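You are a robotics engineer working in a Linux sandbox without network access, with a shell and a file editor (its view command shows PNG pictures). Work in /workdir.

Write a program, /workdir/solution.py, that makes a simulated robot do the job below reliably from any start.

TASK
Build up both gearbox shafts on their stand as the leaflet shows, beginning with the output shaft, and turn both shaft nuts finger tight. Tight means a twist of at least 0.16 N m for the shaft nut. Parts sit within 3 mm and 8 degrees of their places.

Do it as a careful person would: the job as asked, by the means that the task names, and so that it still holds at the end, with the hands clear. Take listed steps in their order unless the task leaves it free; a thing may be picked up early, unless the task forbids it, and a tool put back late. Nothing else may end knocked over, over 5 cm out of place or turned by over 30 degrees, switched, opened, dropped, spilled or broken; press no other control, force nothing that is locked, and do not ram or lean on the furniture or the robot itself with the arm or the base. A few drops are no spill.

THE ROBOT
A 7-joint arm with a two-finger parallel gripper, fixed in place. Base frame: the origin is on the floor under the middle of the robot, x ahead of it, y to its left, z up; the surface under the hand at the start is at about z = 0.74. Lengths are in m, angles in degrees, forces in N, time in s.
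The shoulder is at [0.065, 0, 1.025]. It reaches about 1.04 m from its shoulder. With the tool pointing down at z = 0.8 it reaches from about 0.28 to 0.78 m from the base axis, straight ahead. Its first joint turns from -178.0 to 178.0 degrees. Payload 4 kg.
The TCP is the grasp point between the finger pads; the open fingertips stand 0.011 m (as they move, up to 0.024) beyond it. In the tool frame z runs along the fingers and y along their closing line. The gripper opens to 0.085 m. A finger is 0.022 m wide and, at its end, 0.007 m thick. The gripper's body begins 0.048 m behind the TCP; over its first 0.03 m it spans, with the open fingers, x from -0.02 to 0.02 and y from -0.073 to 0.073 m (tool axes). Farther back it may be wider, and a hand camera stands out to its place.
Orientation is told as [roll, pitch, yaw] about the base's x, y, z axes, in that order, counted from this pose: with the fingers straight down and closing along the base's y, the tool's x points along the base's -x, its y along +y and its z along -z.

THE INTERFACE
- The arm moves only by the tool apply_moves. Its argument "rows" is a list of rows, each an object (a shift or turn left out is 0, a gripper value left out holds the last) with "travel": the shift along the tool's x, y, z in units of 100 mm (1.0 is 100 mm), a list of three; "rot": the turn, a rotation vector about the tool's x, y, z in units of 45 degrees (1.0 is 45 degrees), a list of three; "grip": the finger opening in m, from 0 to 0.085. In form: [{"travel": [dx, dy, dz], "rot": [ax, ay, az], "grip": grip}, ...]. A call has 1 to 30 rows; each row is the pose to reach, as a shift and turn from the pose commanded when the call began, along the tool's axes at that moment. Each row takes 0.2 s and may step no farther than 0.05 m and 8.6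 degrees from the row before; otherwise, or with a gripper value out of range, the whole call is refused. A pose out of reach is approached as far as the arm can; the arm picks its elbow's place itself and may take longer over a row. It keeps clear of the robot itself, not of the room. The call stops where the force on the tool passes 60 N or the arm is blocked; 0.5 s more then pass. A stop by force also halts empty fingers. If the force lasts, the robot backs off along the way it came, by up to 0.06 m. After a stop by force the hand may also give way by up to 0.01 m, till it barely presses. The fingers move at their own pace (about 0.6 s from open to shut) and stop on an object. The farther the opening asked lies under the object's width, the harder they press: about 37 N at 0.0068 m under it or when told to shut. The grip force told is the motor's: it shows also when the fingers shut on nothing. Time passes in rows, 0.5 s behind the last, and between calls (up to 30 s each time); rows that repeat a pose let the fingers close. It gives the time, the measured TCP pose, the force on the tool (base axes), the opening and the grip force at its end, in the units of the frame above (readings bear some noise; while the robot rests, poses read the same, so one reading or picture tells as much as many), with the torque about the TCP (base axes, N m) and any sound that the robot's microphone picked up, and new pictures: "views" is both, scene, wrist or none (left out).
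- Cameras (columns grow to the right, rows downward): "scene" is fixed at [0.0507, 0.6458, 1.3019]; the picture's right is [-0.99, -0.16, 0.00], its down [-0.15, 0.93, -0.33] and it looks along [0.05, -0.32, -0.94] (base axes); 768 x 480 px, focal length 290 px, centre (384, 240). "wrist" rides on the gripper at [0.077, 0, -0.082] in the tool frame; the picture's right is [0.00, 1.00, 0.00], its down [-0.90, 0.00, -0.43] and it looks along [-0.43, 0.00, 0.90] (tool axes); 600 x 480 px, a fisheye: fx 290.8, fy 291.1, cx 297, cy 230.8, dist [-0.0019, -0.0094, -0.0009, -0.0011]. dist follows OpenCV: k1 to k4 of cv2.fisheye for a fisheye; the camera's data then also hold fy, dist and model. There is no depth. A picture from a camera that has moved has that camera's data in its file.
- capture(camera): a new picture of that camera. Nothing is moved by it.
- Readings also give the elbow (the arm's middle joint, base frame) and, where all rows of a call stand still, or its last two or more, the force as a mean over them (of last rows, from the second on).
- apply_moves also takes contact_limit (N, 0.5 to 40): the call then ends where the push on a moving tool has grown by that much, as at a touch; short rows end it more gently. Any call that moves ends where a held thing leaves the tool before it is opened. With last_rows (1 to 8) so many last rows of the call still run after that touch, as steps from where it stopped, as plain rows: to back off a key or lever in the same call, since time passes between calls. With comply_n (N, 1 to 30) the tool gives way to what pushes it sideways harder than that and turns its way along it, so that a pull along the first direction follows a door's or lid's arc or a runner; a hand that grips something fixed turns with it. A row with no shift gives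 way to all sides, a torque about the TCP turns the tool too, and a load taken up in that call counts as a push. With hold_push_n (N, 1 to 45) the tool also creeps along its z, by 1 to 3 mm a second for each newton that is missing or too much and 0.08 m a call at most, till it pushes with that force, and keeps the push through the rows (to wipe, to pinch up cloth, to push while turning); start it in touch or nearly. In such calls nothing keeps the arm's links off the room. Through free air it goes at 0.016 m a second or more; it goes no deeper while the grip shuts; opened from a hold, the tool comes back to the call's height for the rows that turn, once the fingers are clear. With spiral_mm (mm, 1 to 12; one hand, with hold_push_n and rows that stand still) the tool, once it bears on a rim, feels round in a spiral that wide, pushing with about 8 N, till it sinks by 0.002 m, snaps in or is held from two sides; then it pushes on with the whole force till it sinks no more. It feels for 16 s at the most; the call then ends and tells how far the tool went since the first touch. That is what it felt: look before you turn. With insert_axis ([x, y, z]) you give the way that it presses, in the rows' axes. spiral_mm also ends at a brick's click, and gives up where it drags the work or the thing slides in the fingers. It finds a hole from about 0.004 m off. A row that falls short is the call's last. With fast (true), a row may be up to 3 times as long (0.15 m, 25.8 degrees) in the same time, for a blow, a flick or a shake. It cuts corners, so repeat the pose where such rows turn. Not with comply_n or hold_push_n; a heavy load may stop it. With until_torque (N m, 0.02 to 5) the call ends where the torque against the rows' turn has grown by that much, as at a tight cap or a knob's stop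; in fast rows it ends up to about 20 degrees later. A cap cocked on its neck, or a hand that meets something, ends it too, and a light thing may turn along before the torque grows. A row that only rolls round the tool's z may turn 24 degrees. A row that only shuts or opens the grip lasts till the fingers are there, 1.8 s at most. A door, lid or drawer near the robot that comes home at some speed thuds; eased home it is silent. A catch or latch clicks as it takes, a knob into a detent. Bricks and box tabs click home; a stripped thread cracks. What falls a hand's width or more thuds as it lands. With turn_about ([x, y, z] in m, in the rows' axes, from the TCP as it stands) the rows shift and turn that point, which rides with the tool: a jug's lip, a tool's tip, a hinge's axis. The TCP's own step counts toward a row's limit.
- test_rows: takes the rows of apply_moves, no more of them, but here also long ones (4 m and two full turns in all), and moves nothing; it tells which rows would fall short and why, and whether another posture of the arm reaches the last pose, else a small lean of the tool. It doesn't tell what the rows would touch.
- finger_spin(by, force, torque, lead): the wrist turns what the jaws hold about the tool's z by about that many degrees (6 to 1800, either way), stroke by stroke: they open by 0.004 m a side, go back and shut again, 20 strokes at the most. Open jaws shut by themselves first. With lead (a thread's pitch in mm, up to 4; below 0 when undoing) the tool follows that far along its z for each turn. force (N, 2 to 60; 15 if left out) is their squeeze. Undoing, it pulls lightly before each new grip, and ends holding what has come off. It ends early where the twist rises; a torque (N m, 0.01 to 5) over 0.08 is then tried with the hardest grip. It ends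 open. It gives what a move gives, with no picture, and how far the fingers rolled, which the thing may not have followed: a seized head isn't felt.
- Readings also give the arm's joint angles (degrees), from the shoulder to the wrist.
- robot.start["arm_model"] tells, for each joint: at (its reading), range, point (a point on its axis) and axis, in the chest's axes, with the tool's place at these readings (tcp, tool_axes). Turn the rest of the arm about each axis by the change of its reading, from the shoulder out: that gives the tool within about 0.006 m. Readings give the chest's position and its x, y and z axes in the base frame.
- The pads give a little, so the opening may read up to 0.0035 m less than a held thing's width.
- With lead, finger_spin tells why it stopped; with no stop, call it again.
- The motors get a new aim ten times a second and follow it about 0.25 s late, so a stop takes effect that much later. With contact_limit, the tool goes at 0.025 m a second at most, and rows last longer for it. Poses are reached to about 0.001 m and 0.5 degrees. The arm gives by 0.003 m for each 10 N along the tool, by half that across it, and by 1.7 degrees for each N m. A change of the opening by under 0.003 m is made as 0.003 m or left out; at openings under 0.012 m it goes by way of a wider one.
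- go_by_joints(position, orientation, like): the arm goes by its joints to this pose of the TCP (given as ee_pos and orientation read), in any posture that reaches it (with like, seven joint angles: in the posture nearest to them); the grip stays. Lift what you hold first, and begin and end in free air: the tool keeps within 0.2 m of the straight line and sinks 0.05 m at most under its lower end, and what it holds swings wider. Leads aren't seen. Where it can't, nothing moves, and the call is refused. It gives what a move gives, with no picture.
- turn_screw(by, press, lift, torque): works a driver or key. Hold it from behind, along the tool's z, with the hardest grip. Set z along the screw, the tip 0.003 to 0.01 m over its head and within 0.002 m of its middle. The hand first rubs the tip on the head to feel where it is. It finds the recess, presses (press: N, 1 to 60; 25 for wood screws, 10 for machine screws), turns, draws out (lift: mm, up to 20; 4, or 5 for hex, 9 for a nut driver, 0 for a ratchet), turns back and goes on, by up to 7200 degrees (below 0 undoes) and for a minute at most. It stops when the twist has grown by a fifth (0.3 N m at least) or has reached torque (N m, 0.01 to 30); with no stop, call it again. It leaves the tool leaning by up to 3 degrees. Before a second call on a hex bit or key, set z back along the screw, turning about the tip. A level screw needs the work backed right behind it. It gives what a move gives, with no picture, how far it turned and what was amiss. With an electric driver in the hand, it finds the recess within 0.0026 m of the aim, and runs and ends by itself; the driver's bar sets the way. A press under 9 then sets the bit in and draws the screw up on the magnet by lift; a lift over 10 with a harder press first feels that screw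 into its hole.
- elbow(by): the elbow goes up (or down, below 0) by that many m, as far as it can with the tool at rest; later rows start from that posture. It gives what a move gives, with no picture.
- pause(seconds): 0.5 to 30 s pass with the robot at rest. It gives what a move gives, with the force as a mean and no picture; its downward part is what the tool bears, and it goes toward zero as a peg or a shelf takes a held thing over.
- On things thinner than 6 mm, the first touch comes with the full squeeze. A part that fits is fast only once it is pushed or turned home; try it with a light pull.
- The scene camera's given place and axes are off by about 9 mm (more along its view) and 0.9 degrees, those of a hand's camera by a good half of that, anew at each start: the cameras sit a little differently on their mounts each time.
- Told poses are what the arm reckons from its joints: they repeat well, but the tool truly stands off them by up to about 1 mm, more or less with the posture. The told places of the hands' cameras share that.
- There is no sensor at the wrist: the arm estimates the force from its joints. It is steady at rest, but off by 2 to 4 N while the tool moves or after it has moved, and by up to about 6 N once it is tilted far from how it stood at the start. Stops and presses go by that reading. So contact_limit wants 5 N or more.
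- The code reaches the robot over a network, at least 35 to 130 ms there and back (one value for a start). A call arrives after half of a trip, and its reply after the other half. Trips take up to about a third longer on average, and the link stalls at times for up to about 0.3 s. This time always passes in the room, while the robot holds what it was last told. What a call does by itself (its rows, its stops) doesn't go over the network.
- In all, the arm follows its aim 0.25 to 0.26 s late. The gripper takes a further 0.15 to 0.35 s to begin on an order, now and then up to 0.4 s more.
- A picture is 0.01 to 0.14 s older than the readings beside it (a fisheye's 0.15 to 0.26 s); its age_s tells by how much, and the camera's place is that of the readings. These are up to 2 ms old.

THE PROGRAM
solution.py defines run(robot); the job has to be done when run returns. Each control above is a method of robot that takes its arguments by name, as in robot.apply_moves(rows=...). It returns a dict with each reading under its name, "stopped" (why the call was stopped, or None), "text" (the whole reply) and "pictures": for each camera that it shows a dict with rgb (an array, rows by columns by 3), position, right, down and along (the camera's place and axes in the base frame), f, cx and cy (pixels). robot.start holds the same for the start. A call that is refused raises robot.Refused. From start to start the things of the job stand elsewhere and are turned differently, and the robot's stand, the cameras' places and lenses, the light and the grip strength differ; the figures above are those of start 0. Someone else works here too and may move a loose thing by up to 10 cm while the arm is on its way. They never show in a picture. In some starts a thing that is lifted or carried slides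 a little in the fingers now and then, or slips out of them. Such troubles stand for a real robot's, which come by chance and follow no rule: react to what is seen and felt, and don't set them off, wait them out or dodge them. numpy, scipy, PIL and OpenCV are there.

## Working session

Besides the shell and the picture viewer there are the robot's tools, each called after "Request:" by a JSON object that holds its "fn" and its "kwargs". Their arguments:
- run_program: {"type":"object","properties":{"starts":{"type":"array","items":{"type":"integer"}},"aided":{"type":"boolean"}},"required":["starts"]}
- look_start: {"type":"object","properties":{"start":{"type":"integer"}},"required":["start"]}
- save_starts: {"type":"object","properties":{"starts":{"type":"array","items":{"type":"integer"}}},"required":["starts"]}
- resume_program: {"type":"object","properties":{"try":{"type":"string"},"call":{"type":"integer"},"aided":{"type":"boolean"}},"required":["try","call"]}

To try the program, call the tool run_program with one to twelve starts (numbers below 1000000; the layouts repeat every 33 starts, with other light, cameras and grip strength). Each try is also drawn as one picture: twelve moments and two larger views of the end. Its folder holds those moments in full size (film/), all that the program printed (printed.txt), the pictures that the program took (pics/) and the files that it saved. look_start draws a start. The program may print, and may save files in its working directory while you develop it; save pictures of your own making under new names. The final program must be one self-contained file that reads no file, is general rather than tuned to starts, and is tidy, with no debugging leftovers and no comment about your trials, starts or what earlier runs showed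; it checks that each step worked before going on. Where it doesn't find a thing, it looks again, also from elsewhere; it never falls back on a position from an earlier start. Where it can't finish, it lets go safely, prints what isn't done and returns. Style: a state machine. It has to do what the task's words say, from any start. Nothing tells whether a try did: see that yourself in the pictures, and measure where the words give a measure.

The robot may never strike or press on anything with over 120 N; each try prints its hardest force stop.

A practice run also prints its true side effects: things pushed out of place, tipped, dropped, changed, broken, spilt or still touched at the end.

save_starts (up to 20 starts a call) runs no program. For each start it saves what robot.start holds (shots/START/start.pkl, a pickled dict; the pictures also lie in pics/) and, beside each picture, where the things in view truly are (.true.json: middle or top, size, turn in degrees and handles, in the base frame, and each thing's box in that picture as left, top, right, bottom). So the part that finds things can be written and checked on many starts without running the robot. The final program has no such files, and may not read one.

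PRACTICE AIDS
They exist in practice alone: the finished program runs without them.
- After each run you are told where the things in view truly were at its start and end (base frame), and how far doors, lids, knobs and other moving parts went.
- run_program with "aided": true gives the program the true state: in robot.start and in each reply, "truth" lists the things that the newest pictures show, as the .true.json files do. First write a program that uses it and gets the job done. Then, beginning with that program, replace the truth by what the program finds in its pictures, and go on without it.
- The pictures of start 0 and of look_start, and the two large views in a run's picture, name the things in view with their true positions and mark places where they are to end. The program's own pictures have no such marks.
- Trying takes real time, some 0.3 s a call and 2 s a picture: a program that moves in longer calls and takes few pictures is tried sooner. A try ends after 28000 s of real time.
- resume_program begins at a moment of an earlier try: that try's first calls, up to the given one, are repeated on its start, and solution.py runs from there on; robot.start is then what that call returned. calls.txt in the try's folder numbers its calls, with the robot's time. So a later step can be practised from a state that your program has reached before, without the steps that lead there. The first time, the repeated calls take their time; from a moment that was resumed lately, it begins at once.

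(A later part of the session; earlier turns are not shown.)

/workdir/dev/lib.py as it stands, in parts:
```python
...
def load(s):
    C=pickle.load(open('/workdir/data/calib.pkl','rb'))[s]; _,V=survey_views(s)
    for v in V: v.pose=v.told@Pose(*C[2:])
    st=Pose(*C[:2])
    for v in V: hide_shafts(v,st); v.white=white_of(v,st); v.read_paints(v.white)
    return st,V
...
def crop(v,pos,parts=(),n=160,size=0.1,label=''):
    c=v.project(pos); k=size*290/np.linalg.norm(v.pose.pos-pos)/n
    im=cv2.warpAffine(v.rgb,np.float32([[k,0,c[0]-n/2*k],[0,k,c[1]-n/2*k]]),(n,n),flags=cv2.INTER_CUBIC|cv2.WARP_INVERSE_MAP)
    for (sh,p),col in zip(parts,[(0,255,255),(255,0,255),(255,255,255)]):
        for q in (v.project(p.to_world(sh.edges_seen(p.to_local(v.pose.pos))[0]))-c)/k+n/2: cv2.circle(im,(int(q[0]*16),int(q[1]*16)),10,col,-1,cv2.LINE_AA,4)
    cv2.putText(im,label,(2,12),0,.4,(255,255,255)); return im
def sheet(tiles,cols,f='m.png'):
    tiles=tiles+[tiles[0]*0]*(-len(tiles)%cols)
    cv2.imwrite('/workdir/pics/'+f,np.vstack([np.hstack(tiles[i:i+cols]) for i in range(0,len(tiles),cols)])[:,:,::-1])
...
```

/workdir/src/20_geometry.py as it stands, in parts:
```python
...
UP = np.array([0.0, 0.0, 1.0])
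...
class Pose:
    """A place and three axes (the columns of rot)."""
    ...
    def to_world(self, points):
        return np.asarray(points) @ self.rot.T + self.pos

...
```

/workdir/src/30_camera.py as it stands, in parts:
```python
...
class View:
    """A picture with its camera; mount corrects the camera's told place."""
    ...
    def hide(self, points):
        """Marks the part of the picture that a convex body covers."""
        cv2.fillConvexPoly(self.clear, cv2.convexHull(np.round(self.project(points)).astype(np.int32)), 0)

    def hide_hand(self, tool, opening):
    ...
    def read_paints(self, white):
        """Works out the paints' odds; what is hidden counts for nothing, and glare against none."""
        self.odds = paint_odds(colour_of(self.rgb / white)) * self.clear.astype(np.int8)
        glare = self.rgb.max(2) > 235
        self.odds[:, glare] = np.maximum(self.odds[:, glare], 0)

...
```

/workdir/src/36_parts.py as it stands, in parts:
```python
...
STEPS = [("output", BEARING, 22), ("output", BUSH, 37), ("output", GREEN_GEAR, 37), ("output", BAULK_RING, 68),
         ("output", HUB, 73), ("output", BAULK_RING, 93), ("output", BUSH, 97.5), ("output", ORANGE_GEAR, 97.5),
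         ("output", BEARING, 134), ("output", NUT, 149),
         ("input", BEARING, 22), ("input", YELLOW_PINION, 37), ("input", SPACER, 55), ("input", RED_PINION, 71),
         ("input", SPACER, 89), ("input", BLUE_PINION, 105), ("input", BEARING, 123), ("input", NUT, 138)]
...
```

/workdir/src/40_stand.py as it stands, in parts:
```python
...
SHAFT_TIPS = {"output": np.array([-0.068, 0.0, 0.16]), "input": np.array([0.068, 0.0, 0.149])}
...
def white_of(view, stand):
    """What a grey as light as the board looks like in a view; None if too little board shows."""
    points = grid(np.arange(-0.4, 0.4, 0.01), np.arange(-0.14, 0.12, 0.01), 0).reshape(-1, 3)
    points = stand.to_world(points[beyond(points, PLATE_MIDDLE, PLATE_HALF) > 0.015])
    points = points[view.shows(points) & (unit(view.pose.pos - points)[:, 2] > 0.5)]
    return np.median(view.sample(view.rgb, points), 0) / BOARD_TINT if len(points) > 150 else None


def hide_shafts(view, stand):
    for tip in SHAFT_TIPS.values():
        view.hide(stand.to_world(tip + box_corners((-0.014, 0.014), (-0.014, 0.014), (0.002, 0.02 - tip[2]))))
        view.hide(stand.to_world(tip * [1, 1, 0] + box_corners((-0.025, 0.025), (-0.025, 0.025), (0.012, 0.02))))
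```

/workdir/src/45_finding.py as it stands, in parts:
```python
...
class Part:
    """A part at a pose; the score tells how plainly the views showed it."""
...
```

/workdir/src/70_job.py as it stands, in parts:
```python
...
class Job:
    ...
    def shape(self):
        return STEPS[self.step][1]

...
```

Request:
{"fn": "run_program", "kwargs": {"starts": [0,1,21,30], "aided": true}}

```text
start 0: the program ran to its end; ended at 915 s after 427 calls; force stops 0; side effects: none; picture: runs/011_start0/film.png
truly, at the start (base frame, m): ball bearing middle [0.198, 0.357, 0.759], turned -15.0 degrees; needle bush middle [0.115, 0.451, 0.77], turned 41.0 degrees; green ringed gear middle [0.287, 0.596, 0.77], turned -44.0 degrees; baulk ring middle [0.05, 0.674, 0.756], turned 73.0 degrees; synchro hub middle [0.122, 0.615, 0.764], turned 20.0 degrees; baulk ring middle [0.091, 0.518, 0.756], turned -58.0 degrees; needle bush middle [0.191, 0.673, 0.77], turned -49.0 degrees; orange ringed gear middle [0.167, 0.758, 0.77], turned -149.0 degrees; ball bearing middle [0.204, 0.476, 0.759], turned -27.0 degrees; ball bearing middle [0.371, 0.241, 0.759], turned 41.0 degrees; yellow ringed pinion middle [0.483, 0.118, 0.761], turned -41.0 degrees; spacer sleeve middle [0.39, 0.123, 0.756], turned 87.0 degrees; red ringed pinion middle [0.473, 0.486, 0.761], turned 154.0 degrees; spacer sleeve middle [0.298, 0.284, 0.76], turned 99.0 degrees; blue ringed pinion middle [0.634, 0.149, 0.761], turned -155.0 degrees; ball bearing middle [0.586, 0.271, 0.759], turned 72.0 degrees
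truly, at the end (base frame, m): ball bearing middle [0.331, 0.46, 0.893], turned -28.0 degrees; green ringed gear middle [0.33, 0.46, 0.807], turned -58.0 degrees; baulk ring middle [0.331, 0.461, 0.85], turned 45.0 degrees; synchro hub middle [0.33, 0.46, 0.837], turned -15.0 degrees; baulk ring middle [0.33, 0.46, 0.824], turned -87.0 degrees; orange ringed gear middle [0.331, 0.461, 0.867], turned -165.0 degrees; ball bearing middle [0.427, 0.365, 0.781], turned 61.0 degrees; yellow ringed pinion middle [0.427, 0.365, 0.798], turned -14.0 degrees; spacer sleeve middle [0.428, 0.365, 0.849], turned 128.0 degrees; red ringed pinion middle [0.427, 0.365, 0.832], turned 146.0 degrees; spacer sleeve middle [0.428, 0.365, 0.815], turned 88.0 degrees; blue ringed pinion middle [0.428, 0.365, 0.866], turned -129.0 degrees; ball bearing middle [0.427, 0.365, 0.882], turned 97.0 degrees; shaft nut middle [0.428, 0.365, 0.898], turned -134.0 degrees; shaft nut middle [0.33, 0.46, 0.908], turned -34.0 degrees; shaft stand middle [0.379, 0.413, 0.832], turned -44.0 degrees

start 1: the program ran to its end; ended at 927 s after 427 calls; force stops 0; side effects: none; picture: runs/011_start1/film.png
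truly, at the start (base frame, m): ball bearing middle [0.333, 0.41, 0.759], turned 121.0 degrees; needle bush middle [0.181, 0.377, 0.755], turned -49.0 degrees; green ringed gear middle [0.497, 0.521, 0.77], turned -48.0 degrees; baulk ring middle [0.193, 0.516, 0.756], turned -51.0 degrees; synchro hub middle [0.256, 0.452, 0.764], turned 28.0 degrees; baulk ring middle [0.253, 0.591, 0.756], turned 118.0 degrees; needle bush middle [0.097, 0.561, 0.755], turned -142.0 degrees; orange ringed gear middle [0.435, 0.653, 0.764], turned -89.0 degrees; ball bearing middle [0.632, 0.402, 0.755], turned 69.0 degrees; ball bearing middle [0.673, -0.03, 0.759], turned 28.0 degrees; yellow ringed pinion middle [0.626, -0.088, 0.761], turned -138.0 degrees; spacer sleeve middle [0.469, 0.118, 0.76], turned 172.0 degrees; red ringed pinion middle [0.733, 0.212, 0.761], turned -18.0 degrees; spacer sleeve middle [0.602, 0.024, 0.76], turned 97.0 degrees; blue ringed pinion middle [0.515, 0.047, 0.761], turned -156.0 degrees; ball bearing middle [0.424, 0.225, 0.759], turned -44.0 degrees
truly, at the end (base frame, m): ball bearing middle [0.478, 0.364, 0.893], turned 109.0 degrees; green ringed gear middle [0.479, 0.364, 0.807], turned -63.0 degrees; synchro hub middle [0.478, 0.364, 0.837], turned -3.0 degrees; orange ringed gear middle [0.479, 0.364, 0.867], turned -100.0 degrees; ball bearing middle [0.564, 0.258, 0.781], turned 58.0 degrees; ball bearing middle [0.564, 0.258, 0.882], turned 56.0 degrees; yellow ringed pinion middle [0.564, 0.258, 0.798], turned -103.0 degrees; red ringed pinion middle [0.564, 0.258, 0.832], turned -14.0 degrees; blue ringed pinion middle [0.564, 0.258, 0.866], turned -124.0 degrees; shaft nut middle [0.564, 0.258, 0.898], turned -165.0 degrees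; shaft nut middle [0.478, 0.364, 0.908], turned 135.0 degrees; shaft stand middle [0.521, 0.311, 0.832], turned -51.0 degrees; brown kit board middle [0.498, 0.292, 0.746], turned -51.0 degrees

start 21: the program ran to its end; ended at 914 s after 428 calls; force stops 0; side effects: shafts spacer1 on the floor; picture: runs/011_start21/film.png
truly, at the start (base frame, m): ball bearing middle [0.32, 0.242, 0.758], turned 133.0 degrees; needle bush middle [0.263, 0.336, 0.77], turned 26.0 degrees; green ringed gear middle [0.168, 0.834, 0.764], turned 120.0 degrees; baulk ring middle [0.221, 0.564, 0.756], turned -134.0 degrees; synchro hub middle [-0.005, 0.527, 0.759], turned -129.0 degrees; baulk ring middle [0.19, 0.445, 0.756], turned 132.0 degrees; needle bush middle [0.045, 0.676, 0.77], turned 10.0 degrees; orange ringed gear middle [0.247, 0.72, 0.77], turned 67.0 degrees; ball bearing middle [0.481, 0.554, 0.755], turned -11.0 degrees; ball bearing middle [0.641, 0.387, 0.759], turned -87.0 degrees; yellow ringed pinion middle [0.782, 0.266, 0.759], turned 49.0 degrees; spacer sleeve middle [0.477, 0.223, 0.76], turned 27.0 degrees; red ringed pinion middle [0.553, 0.48, 0.758], turned -63.0 degrees; spacer sleeve middle [0.742, 0.308, 0.756], turned -62.0 degrees; blue ringed pinion middle [0.418, 0.273, 0.761], turned -142.0 degrees; ball bearing middle [0.528, 0.037, 0.755], turned 132.0 degrees
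truly, at the end (base frame, m): ball bearing middle [0.343, 0.485, 0.893], turned 164.0 degrees; green ringed gear middle [0.343, 0.486, 0.807], turned 107.0 degrees; baulk ring middle [0.343, 0.485, 0.824], turned -151.0 degrees; synchro hub middle [0.343, 0.485, 0.837], turned -145.0 degrees; baulk ring middle [0.343, 0.485, 0.85], turned 115.0 degrees; orange ringed gear middle [0.343, 0.486, 0.867], turned 48.0 degrees; ball bearing middle [0.443, 0.393, 0.781], turned -77.0 degrees; yellow ringed pinion middle [0.443, 0.393, 0.798], turned 82.0 degrees; spacer sleeve middle [0.443, 0.393, 0.815], turned 44.0 degrees; red ringed pinion middle [0.443, 0.393, 0.832], turned -59.0 degrees; blue ringed pinion middle [0.443, 0.394, 0.85], turned -101.0 degrees; ball bearing middle [0.443, 0.393, 0.866], turned 154.0 degrees; shaft nut middle [0.343, 0.485, 0.908], turned -94.0 degrees; shaft nut middle [0.443, 0.393, 0.898], turned 145.0 degrees; shaft stand middle [0.393, 0.439, 0.832], turned -43.0 degrees; brown kit board middle [0.373, 0.417, 0.746], turned -43.0 degrees

start 30: the program ran to its end; ended at 915 s after 444 calls; force stops 0; side effects: none; picture: runs/011_start30/film.png
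truly, at the start (base frame, m): ball bearing middle [0.111, 0.514, 0.757], turned -174.0 degrees; needle bush middle [0.026, 0.667, 0.755], turned 42.0 degrees; green ringed gear middle [0.443, 0.646, 0.767], turned 39.0 degrees; baulk ring middle [0.252, 0.387, 0.756], turned -9.0 degrees; synchro hub middle [0.264, 0.668, 0.764], turned -142.0 degrees; baulk ring middle [0.139, 0.695, 0.756], turned -86.0 degrees; needle bush middle [0.336, 0.711, 0.77], turned 15.0 degrees; orange ringed gear middle [0.275, 0.843, 0.763], turned -176.0 degrees; ball bearing middle [0.188, 0.606, 0.759], turned 178.0 degrees; ball bearing middle [0.398, 0.164, 0.756], turned -53.0 degrees; yellow ringed pinion middle [0.653, 0.07, 0.761], turned 129.0 degrees; spacer sleeve middle [0.487, 0.074, 0.76], turned -56.0 degrees; red ringed pinion middle [0.596, 0.194, 0.761], turned -43.0 degrees; spacer sleeve middle [0.748, 0.179, 0.76], turned -85.0 degrees; blue ringed pinion middle [0.319, 0.26, 0.758], turned 34.0 degrees; ball bearing middle [0.688, 0.281, 0.759], turned -117.0 degrees
truly, at the end (base frame, m): ball bearing middle [0.4, 0.475, 0.893], turned 179.0 degrees; green ringed gear middle [0.4, 0.475, 0.807], turned 40.0 degrees; synchro hub middle [0.4, 0.475, 0.837], turned -161.0 degrees; orange ringed gear middle [0.4, 0.474, 0.867], turned -158.0 degrees; ball bearing middle [0.486, 0.37, 0.882], turned -37.0 degrees; yellow ringed pinion middle [0.487, 0.37, 0.798], turned 159.0 degrees; red ringed pinion middle [0.486, 0.37, 0.832], turned -29.0 degrees; blue ringed pinion middle [0.487, 0.37, 0.866], turned 30.0 degrees; ball bearing middle [0.487, 0.37, 0.781], turned -97.0 degrees; shaft nut middle [0.487, 0.37, 0.898], turned -119.0 degrees; shaft nut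 middle [0.4, 0.475, 0.908], turned -84.0 degrees; shaft stand middle [0.443, 0.422, 0.832], turned -50.0 degrees; brown kit board middle [0.42, 0.403, 0.746], turned -50.0 degrees
```

```bash
cd /workdir; mkdir -p data/runs; for d in runs/011_*; do cp $d/views.pkl data/runs/$(basename $d).pkl; cp $d/log.txt data/runs/$(basename $d).log; done; du -sh runs/011_start0 data/runs; grep -v "contact_limit.*  $" runs/011_start21/log.txt | cut -c1-230 | grep -v " carry  \| thread  "
```

```text
49M	runs/011_start0
55M	data/runs
 0 find_stand ball bea t43 cpu8.7 loose 18 -> choose
 0 inspect    ball bea t58 cpu1.0 [0.4814 0.5539 0.7559] tilt 18 s13.5 q1.22 e0.63 skew 25 lean 7 roll -5 grip 14.0 -> pick
      apply_moves ['contact_limit'] t 64.7 z 0.7719 F [-2.1, 1.1, 0.8] w 0.0704 0.1  {"joints allow a turn about the tool's z of": [190.0, -200.0]}
 0 pick       ball bea t68 cpu0.0 w 0.0519 -> carry
 0 aim        ball bea t72 cpu0.1 fit [1.3 0.6 0.4] ax [0.1 0.  0. ] q0.69 e0.52 true [0.2 0.1 1.8] tilt 0 -> thread
      apply_moves ['contact_limit'] t 76.2 z 0.8722 F [-1.7, 1.1, 1.0] w 0.0519 33.1  {"joints allow a turn about the tool's z of": [230.0, -240.0]}
 0 check_seat ball bea t82 cpu0.1 over seat 0.4 tilt 0 q0.87 e0.45 true -0.5 tilt 0 -> choose
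 1 inspect    needle b t89 cpu1.3 [0.2636 0.3361 0.77  ] tilt 0 s14.8 q2.55 e0.54 skew 0 lean 0 roll 4 grip 25.2 -> pick
      apply_moves ['contact_limit'] t 95.0 z 0.7859 F [-0.4, 0.8, 1.7] w 0.0504 0.0  {"joints allow a turn about the tool's z of": [240.0, -240.0]}
 1 pick       needle b t98 cpu0.0 w 0.0312 -> carry
 1 aim        needle b t102 cpu0.1 fit [0.3 0.1 0.2] ax [ 0.  -0.3  0. ] q1.72 e0.65 true [ 0.  -0.3  0.2] tilt 0 -> thread
      apply_moves ['contact_limit'] t 107.1 z 0.8662 F [-2.1, -0.4, 1.9] w 0.0312 33.1  {"joints allow a turn about the tool's z of": [210.0, -210.0]}
 1 check_seat needle b t113 cpu0.1 over seat -5.3 tilt 1 q0.54 e0.35 true 0.0 tilt 0 -> choose
 2 inspect    green ri t120 cpu1.6 [0.1686 0.8338 0.765 ] tilt 18 s25.8 q1.39 e0.53 skew 45 lean 27 roll 11 grip 8.0 -> pick
      apply_moves ['contact_limit'] t 125.1 z 0.7936 F [-0.8, 0.7, 0.5] w 0.0704 0.0  {"joints allow a turn about the tool's z of": [200.0, -180.0]}
      apply_moves [] t 128.3 z 0.8006 F [-1.0, 1.5, -4.5] w 0.0508 30.3 stopped in row 4: the arm was blocked; the commanded pose is now the measured one {"joints allow a turn about the tool's z of": [200.0, -180.0], 'stops so far
 2 pick       green ri t128 cpu0.0 w 0.0508 -> carry
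 2 aim        green ri t133 cpu0.1 fit [2.1 0.  0.4] ax [-0.  0. -0.] q0.99 e0.31 true [ 0.6 -0.1  0.4] tilt 8 -> thread
      apply_moves ['contact_limit'] t 138.9 z 0.8598 F [-2.8, 2.8, -3.5] w 0.0508 29.9  {"joints allow a turn about the tool's z of": [330.0, -220.0], 'stops so far': 1}
 2 check_seat green ri t146 cpu0.1 over seat -0.8 tilt 0 q0.71 e0.47 true 0.0 tilt 0 -> choose
 3 inspect    baulk ri t153 cpu0.8 [0.2216 0.5641 0.7562] tilt 0 s19.7 q2.84 e0.59 skew 0 lean 0 roll 3 grip 7.1 -> pick
      apply_moves ['contact_limit'] t 158.8 z 0.7733 F [-1.6, 1.0, 1.9] w 0.0744 0.0  {"joints allow a turn about the tool's z of": [210.0, -210.0], 'stops so far': 1}
 3 pick       baulk ri t162 cpu0.0 w 0.0568 -> carry
 3 aim        baulk ri t166 cpu0.1 fit [-0.8  0.2 -0.2] ax [-0.  -0.2 -0. ] q2.78 e0.56 true [ 0.  -0.1 -0.8] tilt 0 -> thread
      apply_moves ['contact_limit'] t 170.5 z 0.8661 F [-1.5, 1.6, 1.8] w 0.0568 35.5  {"joints allow a turn about the tool's z of": [210.0, -210.0], 'stops so far': 1}
 3 check_seat baulk ri t177 cpu0.1 over seat -0.8 tilt 0 q1.33 e0.41 true -0.3 tilt 0 -> choose
 4 inspect    synchro  t185 cpu0.6 [-0.0043  0.527   0.7581] tilt 23 s25.8 q1.72 e0.62 skew 0 lean 23 roll -50 grip 14.4 -> pick
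      apply_moves ['contact_limit'] t 191.1 z 0.7688 F [-3.4, 0.4, 1.3] w 0.0781 0.0  {"joints allow a turn about the tool's z of": [50.0, -300.0], 'stops so far': 1}
 4 pick       synchro  t194 cpu0.0 w 0.0601 -> carry
 4 aim        synchro  t199 cpu0.1 fit [-1.2  0.2 -0.4] ax [ 0.  -0.5  0. ] q1.59 e0.61 true [-0.3 -0.4 -2.4] tilt 0 -> thread
      apply_moves ['contact_limit'] t 203.8 z 0.8665 F [-0.5, -0.3, -0.7] w 0.0601 34.6  {"joints allow a turn about the tool's z of": [180.0, -240.0], 'stops so far': 1}
 4 check_seat synchro  t210 cpu0.1 over seat 0.6 tilt 1 q1.07 e0.46 true 0.0 tilt 0 -> choose
 5 inspect    baulk ri t216 cpu0.7 [0.1909 0.4452 0.7562] tilt 0 s19.6 q2.85 e0.58 skew 0 lean 0 roll 4 grip 7.1 -> pick
      apply_moves ['contact_limit'] t 221.3 z 0.7741 F [-0.2, 0.6, 2.0] w 0.0744 0.1  {"joints allow a turn about the tool's z of": [220.0, -230.0], 'stops so far': 1}
 5 pick       baulk ri t224 cpu0.0 w 0.0568 -> carry
 5 aim        baulk ri t228 cpu0.1 fit [0.  0.  0.1] ax [-0.  -0.1 -0. ] q2.69 e0.54 true [-0.5 -0.2  0.9] tilt 0 -> thread
      apply_moves ['contact_limit'] t 232.9 z 0.8674 F [-2.3, 0.2, 2.5] w 0.0568 34.8  {"joints allow a turn about the tool's z of": [210.0, -210.0], 'stops so far': 1}
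 5 check_seat baulk ri t239 cpu0.1 over seat 1.1 tilt 0 q1.35 e0.44 true 0.8 tilt 0 -> choose
 6 inspect    needle b t248 cpu0.7 [0.0454 0.6768 0.77  ] tilt 0 s13.5 q2.28 e0.55 skew 0 lean 0 roll 1 grip 25.2 -> pick
      apply_moves ['contact_limit'] t 252.7 z 0.7856 F [-1.8, 0.9, 2.0] w 0.0493 0.0  {"joints allow a turn about the tool's z of": [180.0, -190.0], 'stops so far': 1}
 6 pick       needle b t256 cpu0.0 w 0.0312 -> carry
 6 aim        needle b t261 cpu0.1 fit [-0.9  0.2 -0.1] ax [ 0.1 -0.4  0. ] q1.74 e0.65 true [ 0.2 -0.  -0.9] tilt 0 -> thread
      apply_moves ['contact_limit'] t 265.1 z 0.883 F [-1.3, 0.3, 0.7] w 0.0312 31.9  {"joints allow a turn about the tool's z of": [210.0, -210.0], 'stops so far': 1}
 6 check_seat needle b t270 cpu0.1 over seat -5.0 tilt 1 q0.98 e0.38 true -0.5 tilt 0 -> choose
 7 inspect    orange r t278 cpu0.5 [0.248  0.7199 0.7701] tilt 0 s39.0 q1.72 e0.63 skew 8 lean 8 roll 2 grip 16.8 -> pick
      apply_moves ['contact_limit'] t 282.8 z 0.7768 F [-1.7, 0.4, 2.5] w 0.0851 0.1  {"joints allow a turn about the tool's z of": [180.0, -190.0], 'stops so far': 1}
 7 pick       orange r t286 cpu0.0 w 0.0724 -> carry
 7 aim        orange r t290 cpu0.1 fit [0.3 0.1 0.1] ax [-0.  -0.1 -0. ] q0.97 e0.54 true [ 0.3 -0.5  1. ] tilt 0 -> thread
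      apply_moves ['contact_limit'] t 294.2 z 0.8748 F [-1.4, 1.5, -3.2] w 0.0724 36.6  {"joints allow a turn about the tool's z of": [220.0, -220.0], 'stops so far': 1}
 7 check_seat orange r t299 cpu0.1 over seat 0.1 tilt 0 q0.49 e0.57 true -0.5 tilt 0 -> choose
 8 inspect    ball bea t306 cpu0.7 [0.3202 0.2419 0.7579] tilt 26 s16.8 q1.88 e0.51 skew 16 lean 10 roll 4 grip 13.5 -> pick
      apply_moves ['contact_limit'] t 311.2 z 0.7725 F [-0.6, 0.4, 1.8] w 0.07 0.1  {"joints allow a turn about the tool's z of": [260.0, -250.0], 'stops so far': 1}
 8 pick       ball bea t314 cpu0.0 w 0.0517 -> carry
 8 aim        ball bea t319 cpu0.1 fit [-1.2  0.1 -0.2] ax [ 0.   0.1 -0. ] q0.95 e0.32 true [-1.9 -0.3  0.3] tilt 1 -> thread
      apply_moves ['contact_limit'] t 321.7 z 0.9079 F [-1.5, 3.8, 1.4] w 0.0517 33.5  {"joints allow a turn about the tool's z of": [200.0, -180.0], 'stops so far': 1}
 8 check_seat ball bea t327 cpu0.1 over seat 0.3 tilt 0 q0.13 e0.42 true -0.5 tilt 0 -> choose
 9 inspect    shaft nu t335 cpu1.1 [0.5255 0.1658 0.7589] tilt 0 s12.2 q2.94 e0.67 skew 0 lean 0 roll -24 grip 12.6 -> pick
      apply_moves ['contact_limit'] t 340.6 z 0.778 F [-1.0, 1.8, 0.3] w 0.048 0.1  {"joints allow a turn about the tool's z of": [200.0, -250.0], 'stops so far': 1}
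 9 pick       shaft nu t343 cpu0.0 w 0.0299 -> carry
 9 aim        shaft nu t348 cpu0.1 fit [0.1 0.  0. ] ax [-0. -0. -0.] q2.80 e0.65 -> thread
      apply_moves ['contact_limit'] t 350.4 z 0.9332 F [-1.8, -1.9, 7.1] w 0.0299 34.6  {"joints allow a turn about the tool's z of": [200.0, -220.0], 'stops so far': 1}
 9 check_seat shaft nu t356 cpu0.1 over seat 6.0 tilt 0 q2.67 e0.69 -> tighten
      apply_moves ['contact_limit'] t 359.2 z 0.934 F [-0.8, 1.4, 2.2] w 0.0444 0.1  {"joints allow a turn about the tool's z of": [200.0, -220.0], 'stops so far': 1}
      finger_spin ['by', 'lead', 'torque'] t 424.1 z 0.9303 F [-0.8, -0.1, 0.2] w 0.0451 0.1  {'mean force': [-0.83, 0.06, 0.25], 'stops so far': 1, 'fingers rolled': 900.0, 'strokes': 6}
      finger_spin ['by', 'lead', 'torque'] t 479.3 z 0.929 F [-1.6, 0.3, 1.2] w 0.0451 0.1 the twist at the wrist rose to the torque asked for {'mean force': [-1.57, 0.25, 1.24], 'stops so far': 1, 'fingers rolled': 502.0, 'stroke
 9 tighten    shaft nu t481 cpu0.1  -> check_seat
 9 check_seat shaft nu t484 cpu0.1 over seat 0.3 tilt 1 q1.77 e0.65 -> choose
10 inspect    ball bea t492 cpu0.9 [0.6415 0.3866 0.7596] tilt 0 s13.0 q1.27 e0.57 skew 0 lean 0 roll -1 grip 13.5 -> pick
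      apply_moves ['contact_limit'] t 497.5 z 0.7739 F [-0.8, 0.7, 1.4] w 0.0704 0.2  {"joints allow a turn about the tool's z of": [180.0, -190.0], 'stops so far': 1}
10 pick       ball bea t500 cpu0.0 w 0.0519 -> carry
10 aim        ball bea t504 cpu0.1 fit [ 1.   0.1 -0. ] ax [-0.  -0.4 -0. ] q1.54 e0.42 true [ 0.4 -0.1 -0.6] tilt 1 -> thread
      apply_moves ['contact_limit'] t 507.6 z 0.9001 F [-0.6, 0.7, 0.6] w 0.0519 33.1 stopped in row 8: the force on the tool changed by as much as was asked; the commanded pose now lies on the row's line, as far along as the tool
      apply_moves ['hold_push_n', 'spiral_mm', 'insert_axis'] t 528.1 z 0.855 F [-1.0, 3.8, 4.5] w 0.0519 32.9  {'mean force': [-1.29, 0.56, 6.84], "joints allow a turn about the tool's z of": [210.0, -220.0], 'the tool went since
10 check_seat ball bea t534 cpu0.1 over seat 0.1 tilt 0 q1.08 e0.41 true -0.5 tilt 0 -> choose
11 inspect    yellow r t541 cpu0.8 [0.783  0.2662 0.7596] tilt 30 s14.6 q2.08 e0.53 skew 45 lean 15 roll 27 grip 18.0 -> pick
      apply_moves ['contact_limit'] t 547.3 z 0.7756 F [-2.5, 1.1, 0.4] w 0.0631 0.1  {"joints allow a turn about the tool's z of": [220.0, -160.0], 'stops so far': 1}
11 pick       yellow r t550 cpu0.0 w 0.0449 -> carry
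11 aim        yellow r t556 cpu0.1 fit [-0.   0.3  0.1] ax [ 0.1 -0.   0.1] q0.93 e0.42 true [-0.7 -0.2  1.2] tilt 1 -> thread
      apply_moves ['contact_limit'] t 561.6 z 0.8175 F [-2.5, 1.7, 1.5] w 0.0449 33.1  {"joints allow a turn about the tool's z of": [340.0, -200.0], 'stops so far': 1}
11 check_seat yellow r t569 cpu0.1 over seat 0.4 tilt 0 q0.92 e0.38 true 0.0 tilt 0 -> choose
12 inspect    spacer s t576 cpu1.2 [0.4777 0.2233 0.76  ] tilt 0 s7.2 q1.89 e0.51 skew 0 lean 0 roll 4 grip 14.4 -> pick
      apply_moves ['contact_limit'] t 581.0 z 0.7771 F [-0.9, 1.4, 1.6] w 0.0524 0.0  {"joints allow a turn about the tool's z of": [230.0, -220.0], 'stops so far': 1}
12 pick       spacer s t584 cpu0.0 w 0.0337 -> carry
12 aim        spacer s t588 cpu0.1 fit [0.  0.  0.1] ax [-0.  -0.2 -0. ] q2.32 e0.52 true [-0.4  0.   0.1] tilt 0 -> thread
      apply_moves ['contact_limit'] t 593.0 z 0.8549 F [-0.8, -0.1, 2.0] w 0.0337 31.4  {"joints allow a turn about the tool's z of": [220.0, -210.0], 'stops so far': 1}
12 check_seat spacer s t599 cpu0.1 over seat 0.3 tilt 1 q1.37 e0.46 true -0.0 tilt 0 -> choose
13 inspect    red ring t605 cpu0.9 [0.5538 0.48   0.7587] tilt 23 s17.1 q1.84 e0.54 skew 25 lean 6 roll -11 grip 17.4 -> pick
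      apply_moves ['contact_limit'] t 611.1 z 0.7717 F [-1.1, 1.1, 1.6] w 0.0704 0.1  {"joints allow a turn about the tool's z of": [180.0, -200.0], 'stops so far': 1}
13 pick       red ring t614 cpu0.0 w 0.0517 -> carry
13 aim        red ring t618 cpu0.1 fit [0.2 0.1 0.1] ax [ 0. -0.  0.] q0.96 e0.43 true [-0.  -0.2  0.4] tilt 1 -> thread
      apply_moves ['contact_limit'] t 622.2 z 0.8615 F [-2.5, 0.6, 1.5] w 0.0517 32.1  {"joints allow a turn about the tool's z of": [230.0, -250.0], 'stops so far': 1}
13 check_seat red ring t628 cpu0.1 over seat 0.3 tilt 0 q1.73 e0.39 true 0.0 tilt 0 -> choose
14 inspect    spacer s t635 cpu0.7 [0.7413 0.3111 0.7559] tilt 33 s6.0 q2.32 e0.38 skew 0 lean 33 roll 25 grip 14.4 -> pick
      apply_moves ['contact_limit'] t 640.7 z 0.7705 F [-2.3, 1.5, 2.6] w 0.0519 0.0  {"joints allow a turn about the tool's z of": [260.0, -180.0], 'stops so far': 1}
14 pick       spacer s t644 cpu0.0 w 0.0332 -> carry
14 aim        spacer s t649 cpu0.1 fit [-0.3  0.1 -0. ] ax [ 0. -0.  0.] q1.06 e0.32 true [-0.4  0.1  1. ] tilt 63 -> thread
      apply_moves ['contact_limit'] t 651.0 z 0.9374 F [-0.2, 0.9, 2.2] w 0.0328 29.8 stopped in row 3: the force on the tool changed by as much as was asked; the commanded pose now lies on the row's line, as far along as the tool
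      apply_moves ['hold_push_n', 'spiral_mm', 'insert_axis'] t 668.1 z 0.9374 F [-0.1, 2.2, 10.1] w 0.0328 29.7  {'mean force': [-1.03, 0.87, 8.71], "joints allow a turn about the tool's z of": [230.0, -190.0], 'the tool went sin
14 check_seat spacer s t673 cpu0.1 over seat -2.4 tilt 0 q-0.97 e0.24 true -34.0 tilt 0 -> choose
      apply_moves [] t 674.9 z 0.8344 F [-1.0, 0.8, 2.6] w 0.0851 0.1  {"joints allow a turn about the tool's z of": [220.0, -250.0], 'heard': 'thud, thud, thud', 'stops so far': 1}
15 inspect    blue rin t679 cpu0.8 [0.4185 0.2726 0.761 ] tilt 0 s16.7 q1.44 e0.51 skew 0 lean 0 roll -65 grip 16.2 -> pick
      apply_moves ['contact_limit'] t 685.4 z 0.7738 F [-1.1, 1.0, 2.8] w 0.0772 0.1  {"joints allow a turn about the tool's z of": [170.0, -300.0], 'stops so far': 1}
15 pick       blue rin t688 cpu0.0 w 0.0587 -> carry
15 aim        blue rin t693 cpu0.1 fit [-0.1  0.  -0.1] ax [ 0. -0.  0.] q2.05 e0.42 true [-0.7 -0.   1.2] tilt 1 -> thread
      apply_moves ['contact_limit'] t 696.2 z 0.8773 F [-2.2, -0.5, -1.3] w 0.0587 33.7  {"joints allow a turn about the tool's z of": [180.0, -250.0], 'stops so far': 1}
15 check_seat blue rin t702 cpu0.1 over seat -7.5 tilt 0 q0.29 e0.08 true -16.0 tilt 0 -> choose
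16 survey     ball bea t724 cpu2.9 loose 2 -> choose
16 inspect    ball bea t734 cpu1.0 [0.5289 0.0364 0.7553] tilt 18 s16.1 q1.87 e0.48 skew 0 lean 18 roll 43 grip 13.5 -> pick
      apply_moves ['contact_limit'] t 739.9 z 0.77 F [-1.2, 1.4, 1.0] w 0.0704 0.0  {"joints allow a turn about the tool's z of": [290.0, -190.0], 'stops so far': 1}
16 pick       ball bea t743 cpu0.0 w 0.0517 -> carry
16 aim        ball bea t748 cpu0.1 fit [0.1 0.2 0.1] ax [ 0.   0.1 -0. ] q1.39 e0.43 true [0.  0.1 1.1] tilt 0 -> thread
      apply_moves ['contact_limit'] t 750.6 z 0.8972 F [-1.8, 1.2, 1.0] w 0.0517 33.0  {"joints allow a turn about the tool's z of": [240.0, -190.0], 'stops so far': 1}
16 check_seat ball bea t756 cpu0.1 over seat -2.6 tilt 0 q-1.11 e0.13 true -16.5 tilt 0 -> choose
17 inspect    shaft nu t762 cpu0.9 [0.4776 0.1342 0.759 ] tilt 0 s12.6 q2.90 e0.70 skew 0 lean 0 roll 20 grip 12.6 -> pick
      apply_moves ['contact_limit'] t 767.4 z 0.7773 F [-0.9, 1.4, 2.2] w 0.048 0.1  {"joints allow a turn about the tool's z of": [250.0, -210.0], 'stops so far': 1}
17 pick       shaft nu t770 cpu0.0 w 0.0299 -> carry
17 aim        shaft nu t776 cpu0.1 fit [ 0.2  0.1 -0. ] ax [ 0.  -0.3  0. ] q2.91 e0.61 -> thread
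      apply_moves ['contact_limit'] t 778.0 z 0.9222 F [-0.7, 1.6, 3.5] w 0.0299 34.5 stopped in row 3: the force on the tool changed by as much as was asked; the commanded pose now lies on the row's line, as far along as the tool
17 check_seat shaft nu t783 cpu0.1 over seat 6.9 tilt 0 q2.59 e0.66 -> tighten
      apply_moves ['contact_limit'] t 786.5 z 0.9228 F [-1.5, -0.2, 2.7] w 0.044 0.1  {"joints allow a turn about the tool's z of": [220.0, -210.0], 'stops so far': 1}
      finger_spin ['by', 'lead', 'torque'] t 851.5 z 0.919 F [-0.4, 0.6, 0.9] w 0.0451 0.0  {'mean force': [-0.73, 0.49, 0.77], 'stops so far': 1, 'fingers rolled': 920.0, 'strokes': 6}
      finger_spin ['by', 'lead', 'torque'] t 905.8 z 0.917 F [-0.6, 0.7, 0.6] w 0.0451 0.0 the twist at the wrist rose to the torque asked for {'mean force': [-0.63, 0.84, 0.68], 'stops so far': 1, 'fingers rolled': 502.0, 'stroke
17 tighten    shaft nu t908 cpu0.2  -> check_seat
17 check_seat shaft nu t910 cpu0.1 over seat 1.0 tilt 1 q1.95 e0.67 -> None
cpu 32.932267589
```

View /workdir/runs/011_start21/film.png

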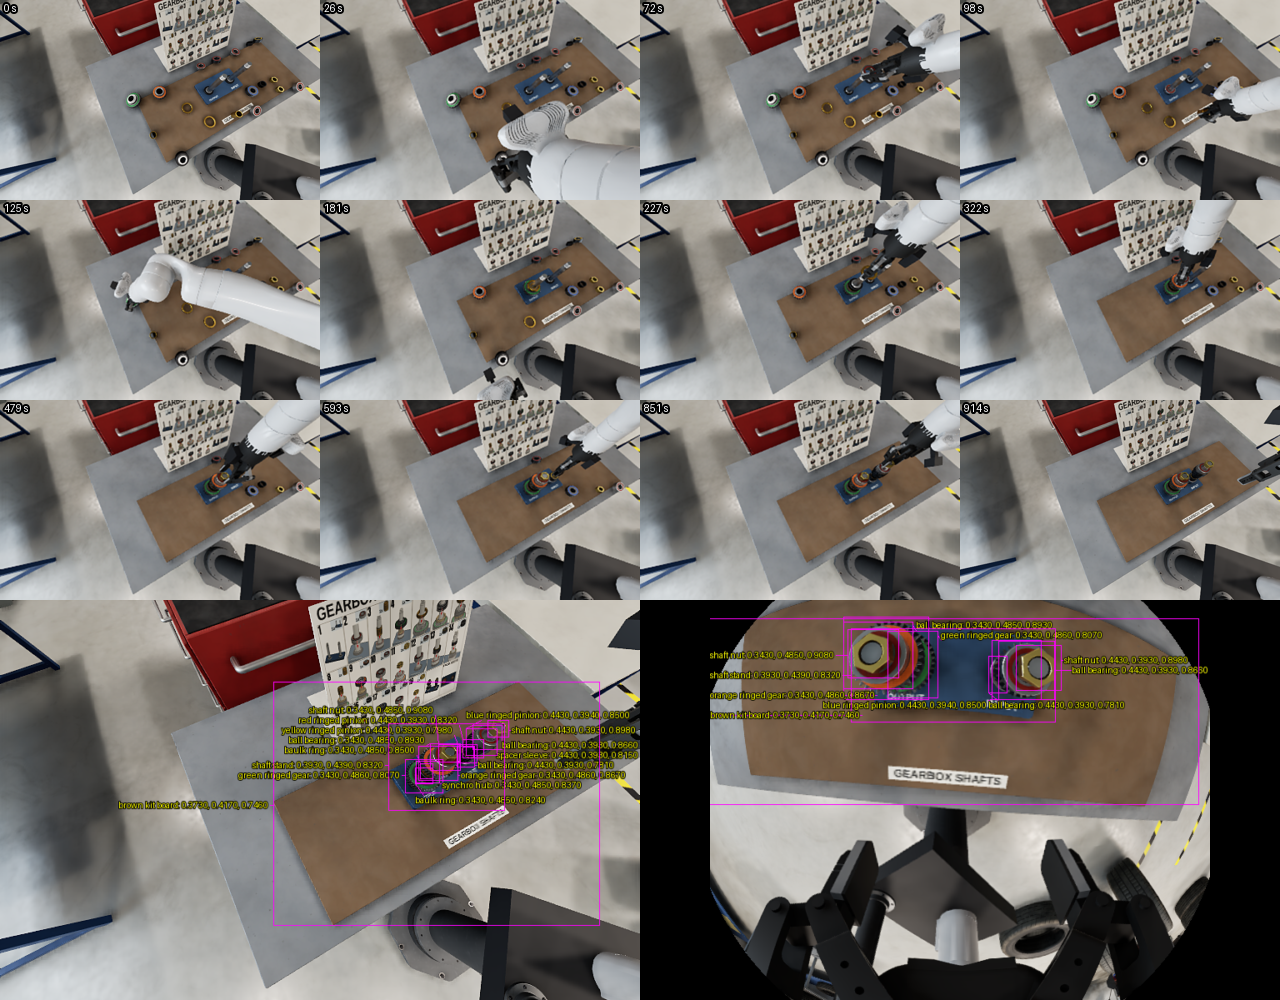

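```bash
cd /workdir; cat >> dev/lib.py <<'EOF'
def records(name):
    f=open(name if '/' in name else f'/workdir/data/runs/{name}.pkl','rb'); out=[]
    while True:
        try: r=pickle.load(f)
        except (EOFError,pickle.UnpicklingError): break
        for k in ('tool','mount','held','stand','part'): r[k]=r[k] and Pose(*r[k])
        r['run']=os.path.basename(name).replace('.pkl','').replace('start',''); out.append(r)
    cal=[r for r in out if r['state']!='find_stand']
    for r in out:
        if cal and r['state']=='find_stand': r['mount']=cal[0]['mount']; r['stand']=cal[0]['stand']
    return out
RUNS=lambda pat='*':sorted(glob.glob(f'/workdir/data/runs/{pat}.pkl'))
def built_of(r):
    return [Part(sh,Pose(r['stand'].to_world(SHAFT_TIPS[sf]*[1,1,0]+UP*(z/1000+sh.height/2)))) for sf,sh,z in STEPS[:r['step']]]
def view_of(r,paints=True):
    p=dict(r['pic']); p['rgb']=cv2.imdecode(p['rgb'],1); v=View(p,r['mount']); v.hide_hand(r['tool'],r['opening'])
    if r['state'] in('inspect','survey','find_stand'):
        hide_shafts(v,r['stand'])
        for b in built_of(r): v.hide(b.pose.to_world(b.shape.hull*1.08))
    w=white_of(v,r['stand']); v.white=r['white'] if w is None else w
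    if paints: v.read_paints(v.white)
    return v
def true_of(r,pos,name=None):
    T=[t for t in r['truth'] or [] if t['name']==(name or STEPS[r['step']][1].name) and np.linalg.norm(t['centre']-pos)<.02]
    return min(T,key=lambda t:np.linalg.norm(t['centre']-pos)) if T else None
def expected(r):
    sf,sh,z=STEPS[r['step']]
    if r['state']=='inspect': return r['part']
    if r['held']: return r['tool']@r['held']
    return Pose(r['stand'].to_world(SHAFT_TIPS[sf]*[1,1,0]+UP*(z/1000+sh.height/2)))
EOF
cat > dev/b1.py <<'EOF'
exec(open('/workdir/dev/lib.py').read())
R=records(sys.argv[1]); tiles=[]
for state in ('inspect','aim','check_seat'):
    for k in map(int,sys.argv[2].split(',')):
        r=[r for r in R if r['state']==state and r['step']==k][-1]; sh=STEPS[k][1]
        tiles.append(crop(view_of(r,False),expected(r).pos,[(sh,expected(r))] if state=='aim' else [],n=380,size=sh.radius*2+.035))
sheet(tiles,len(tiles)//3)
EOF
python dev/b1.py 011_start21 0,1,2,4,14
```

```text
(no output)
```

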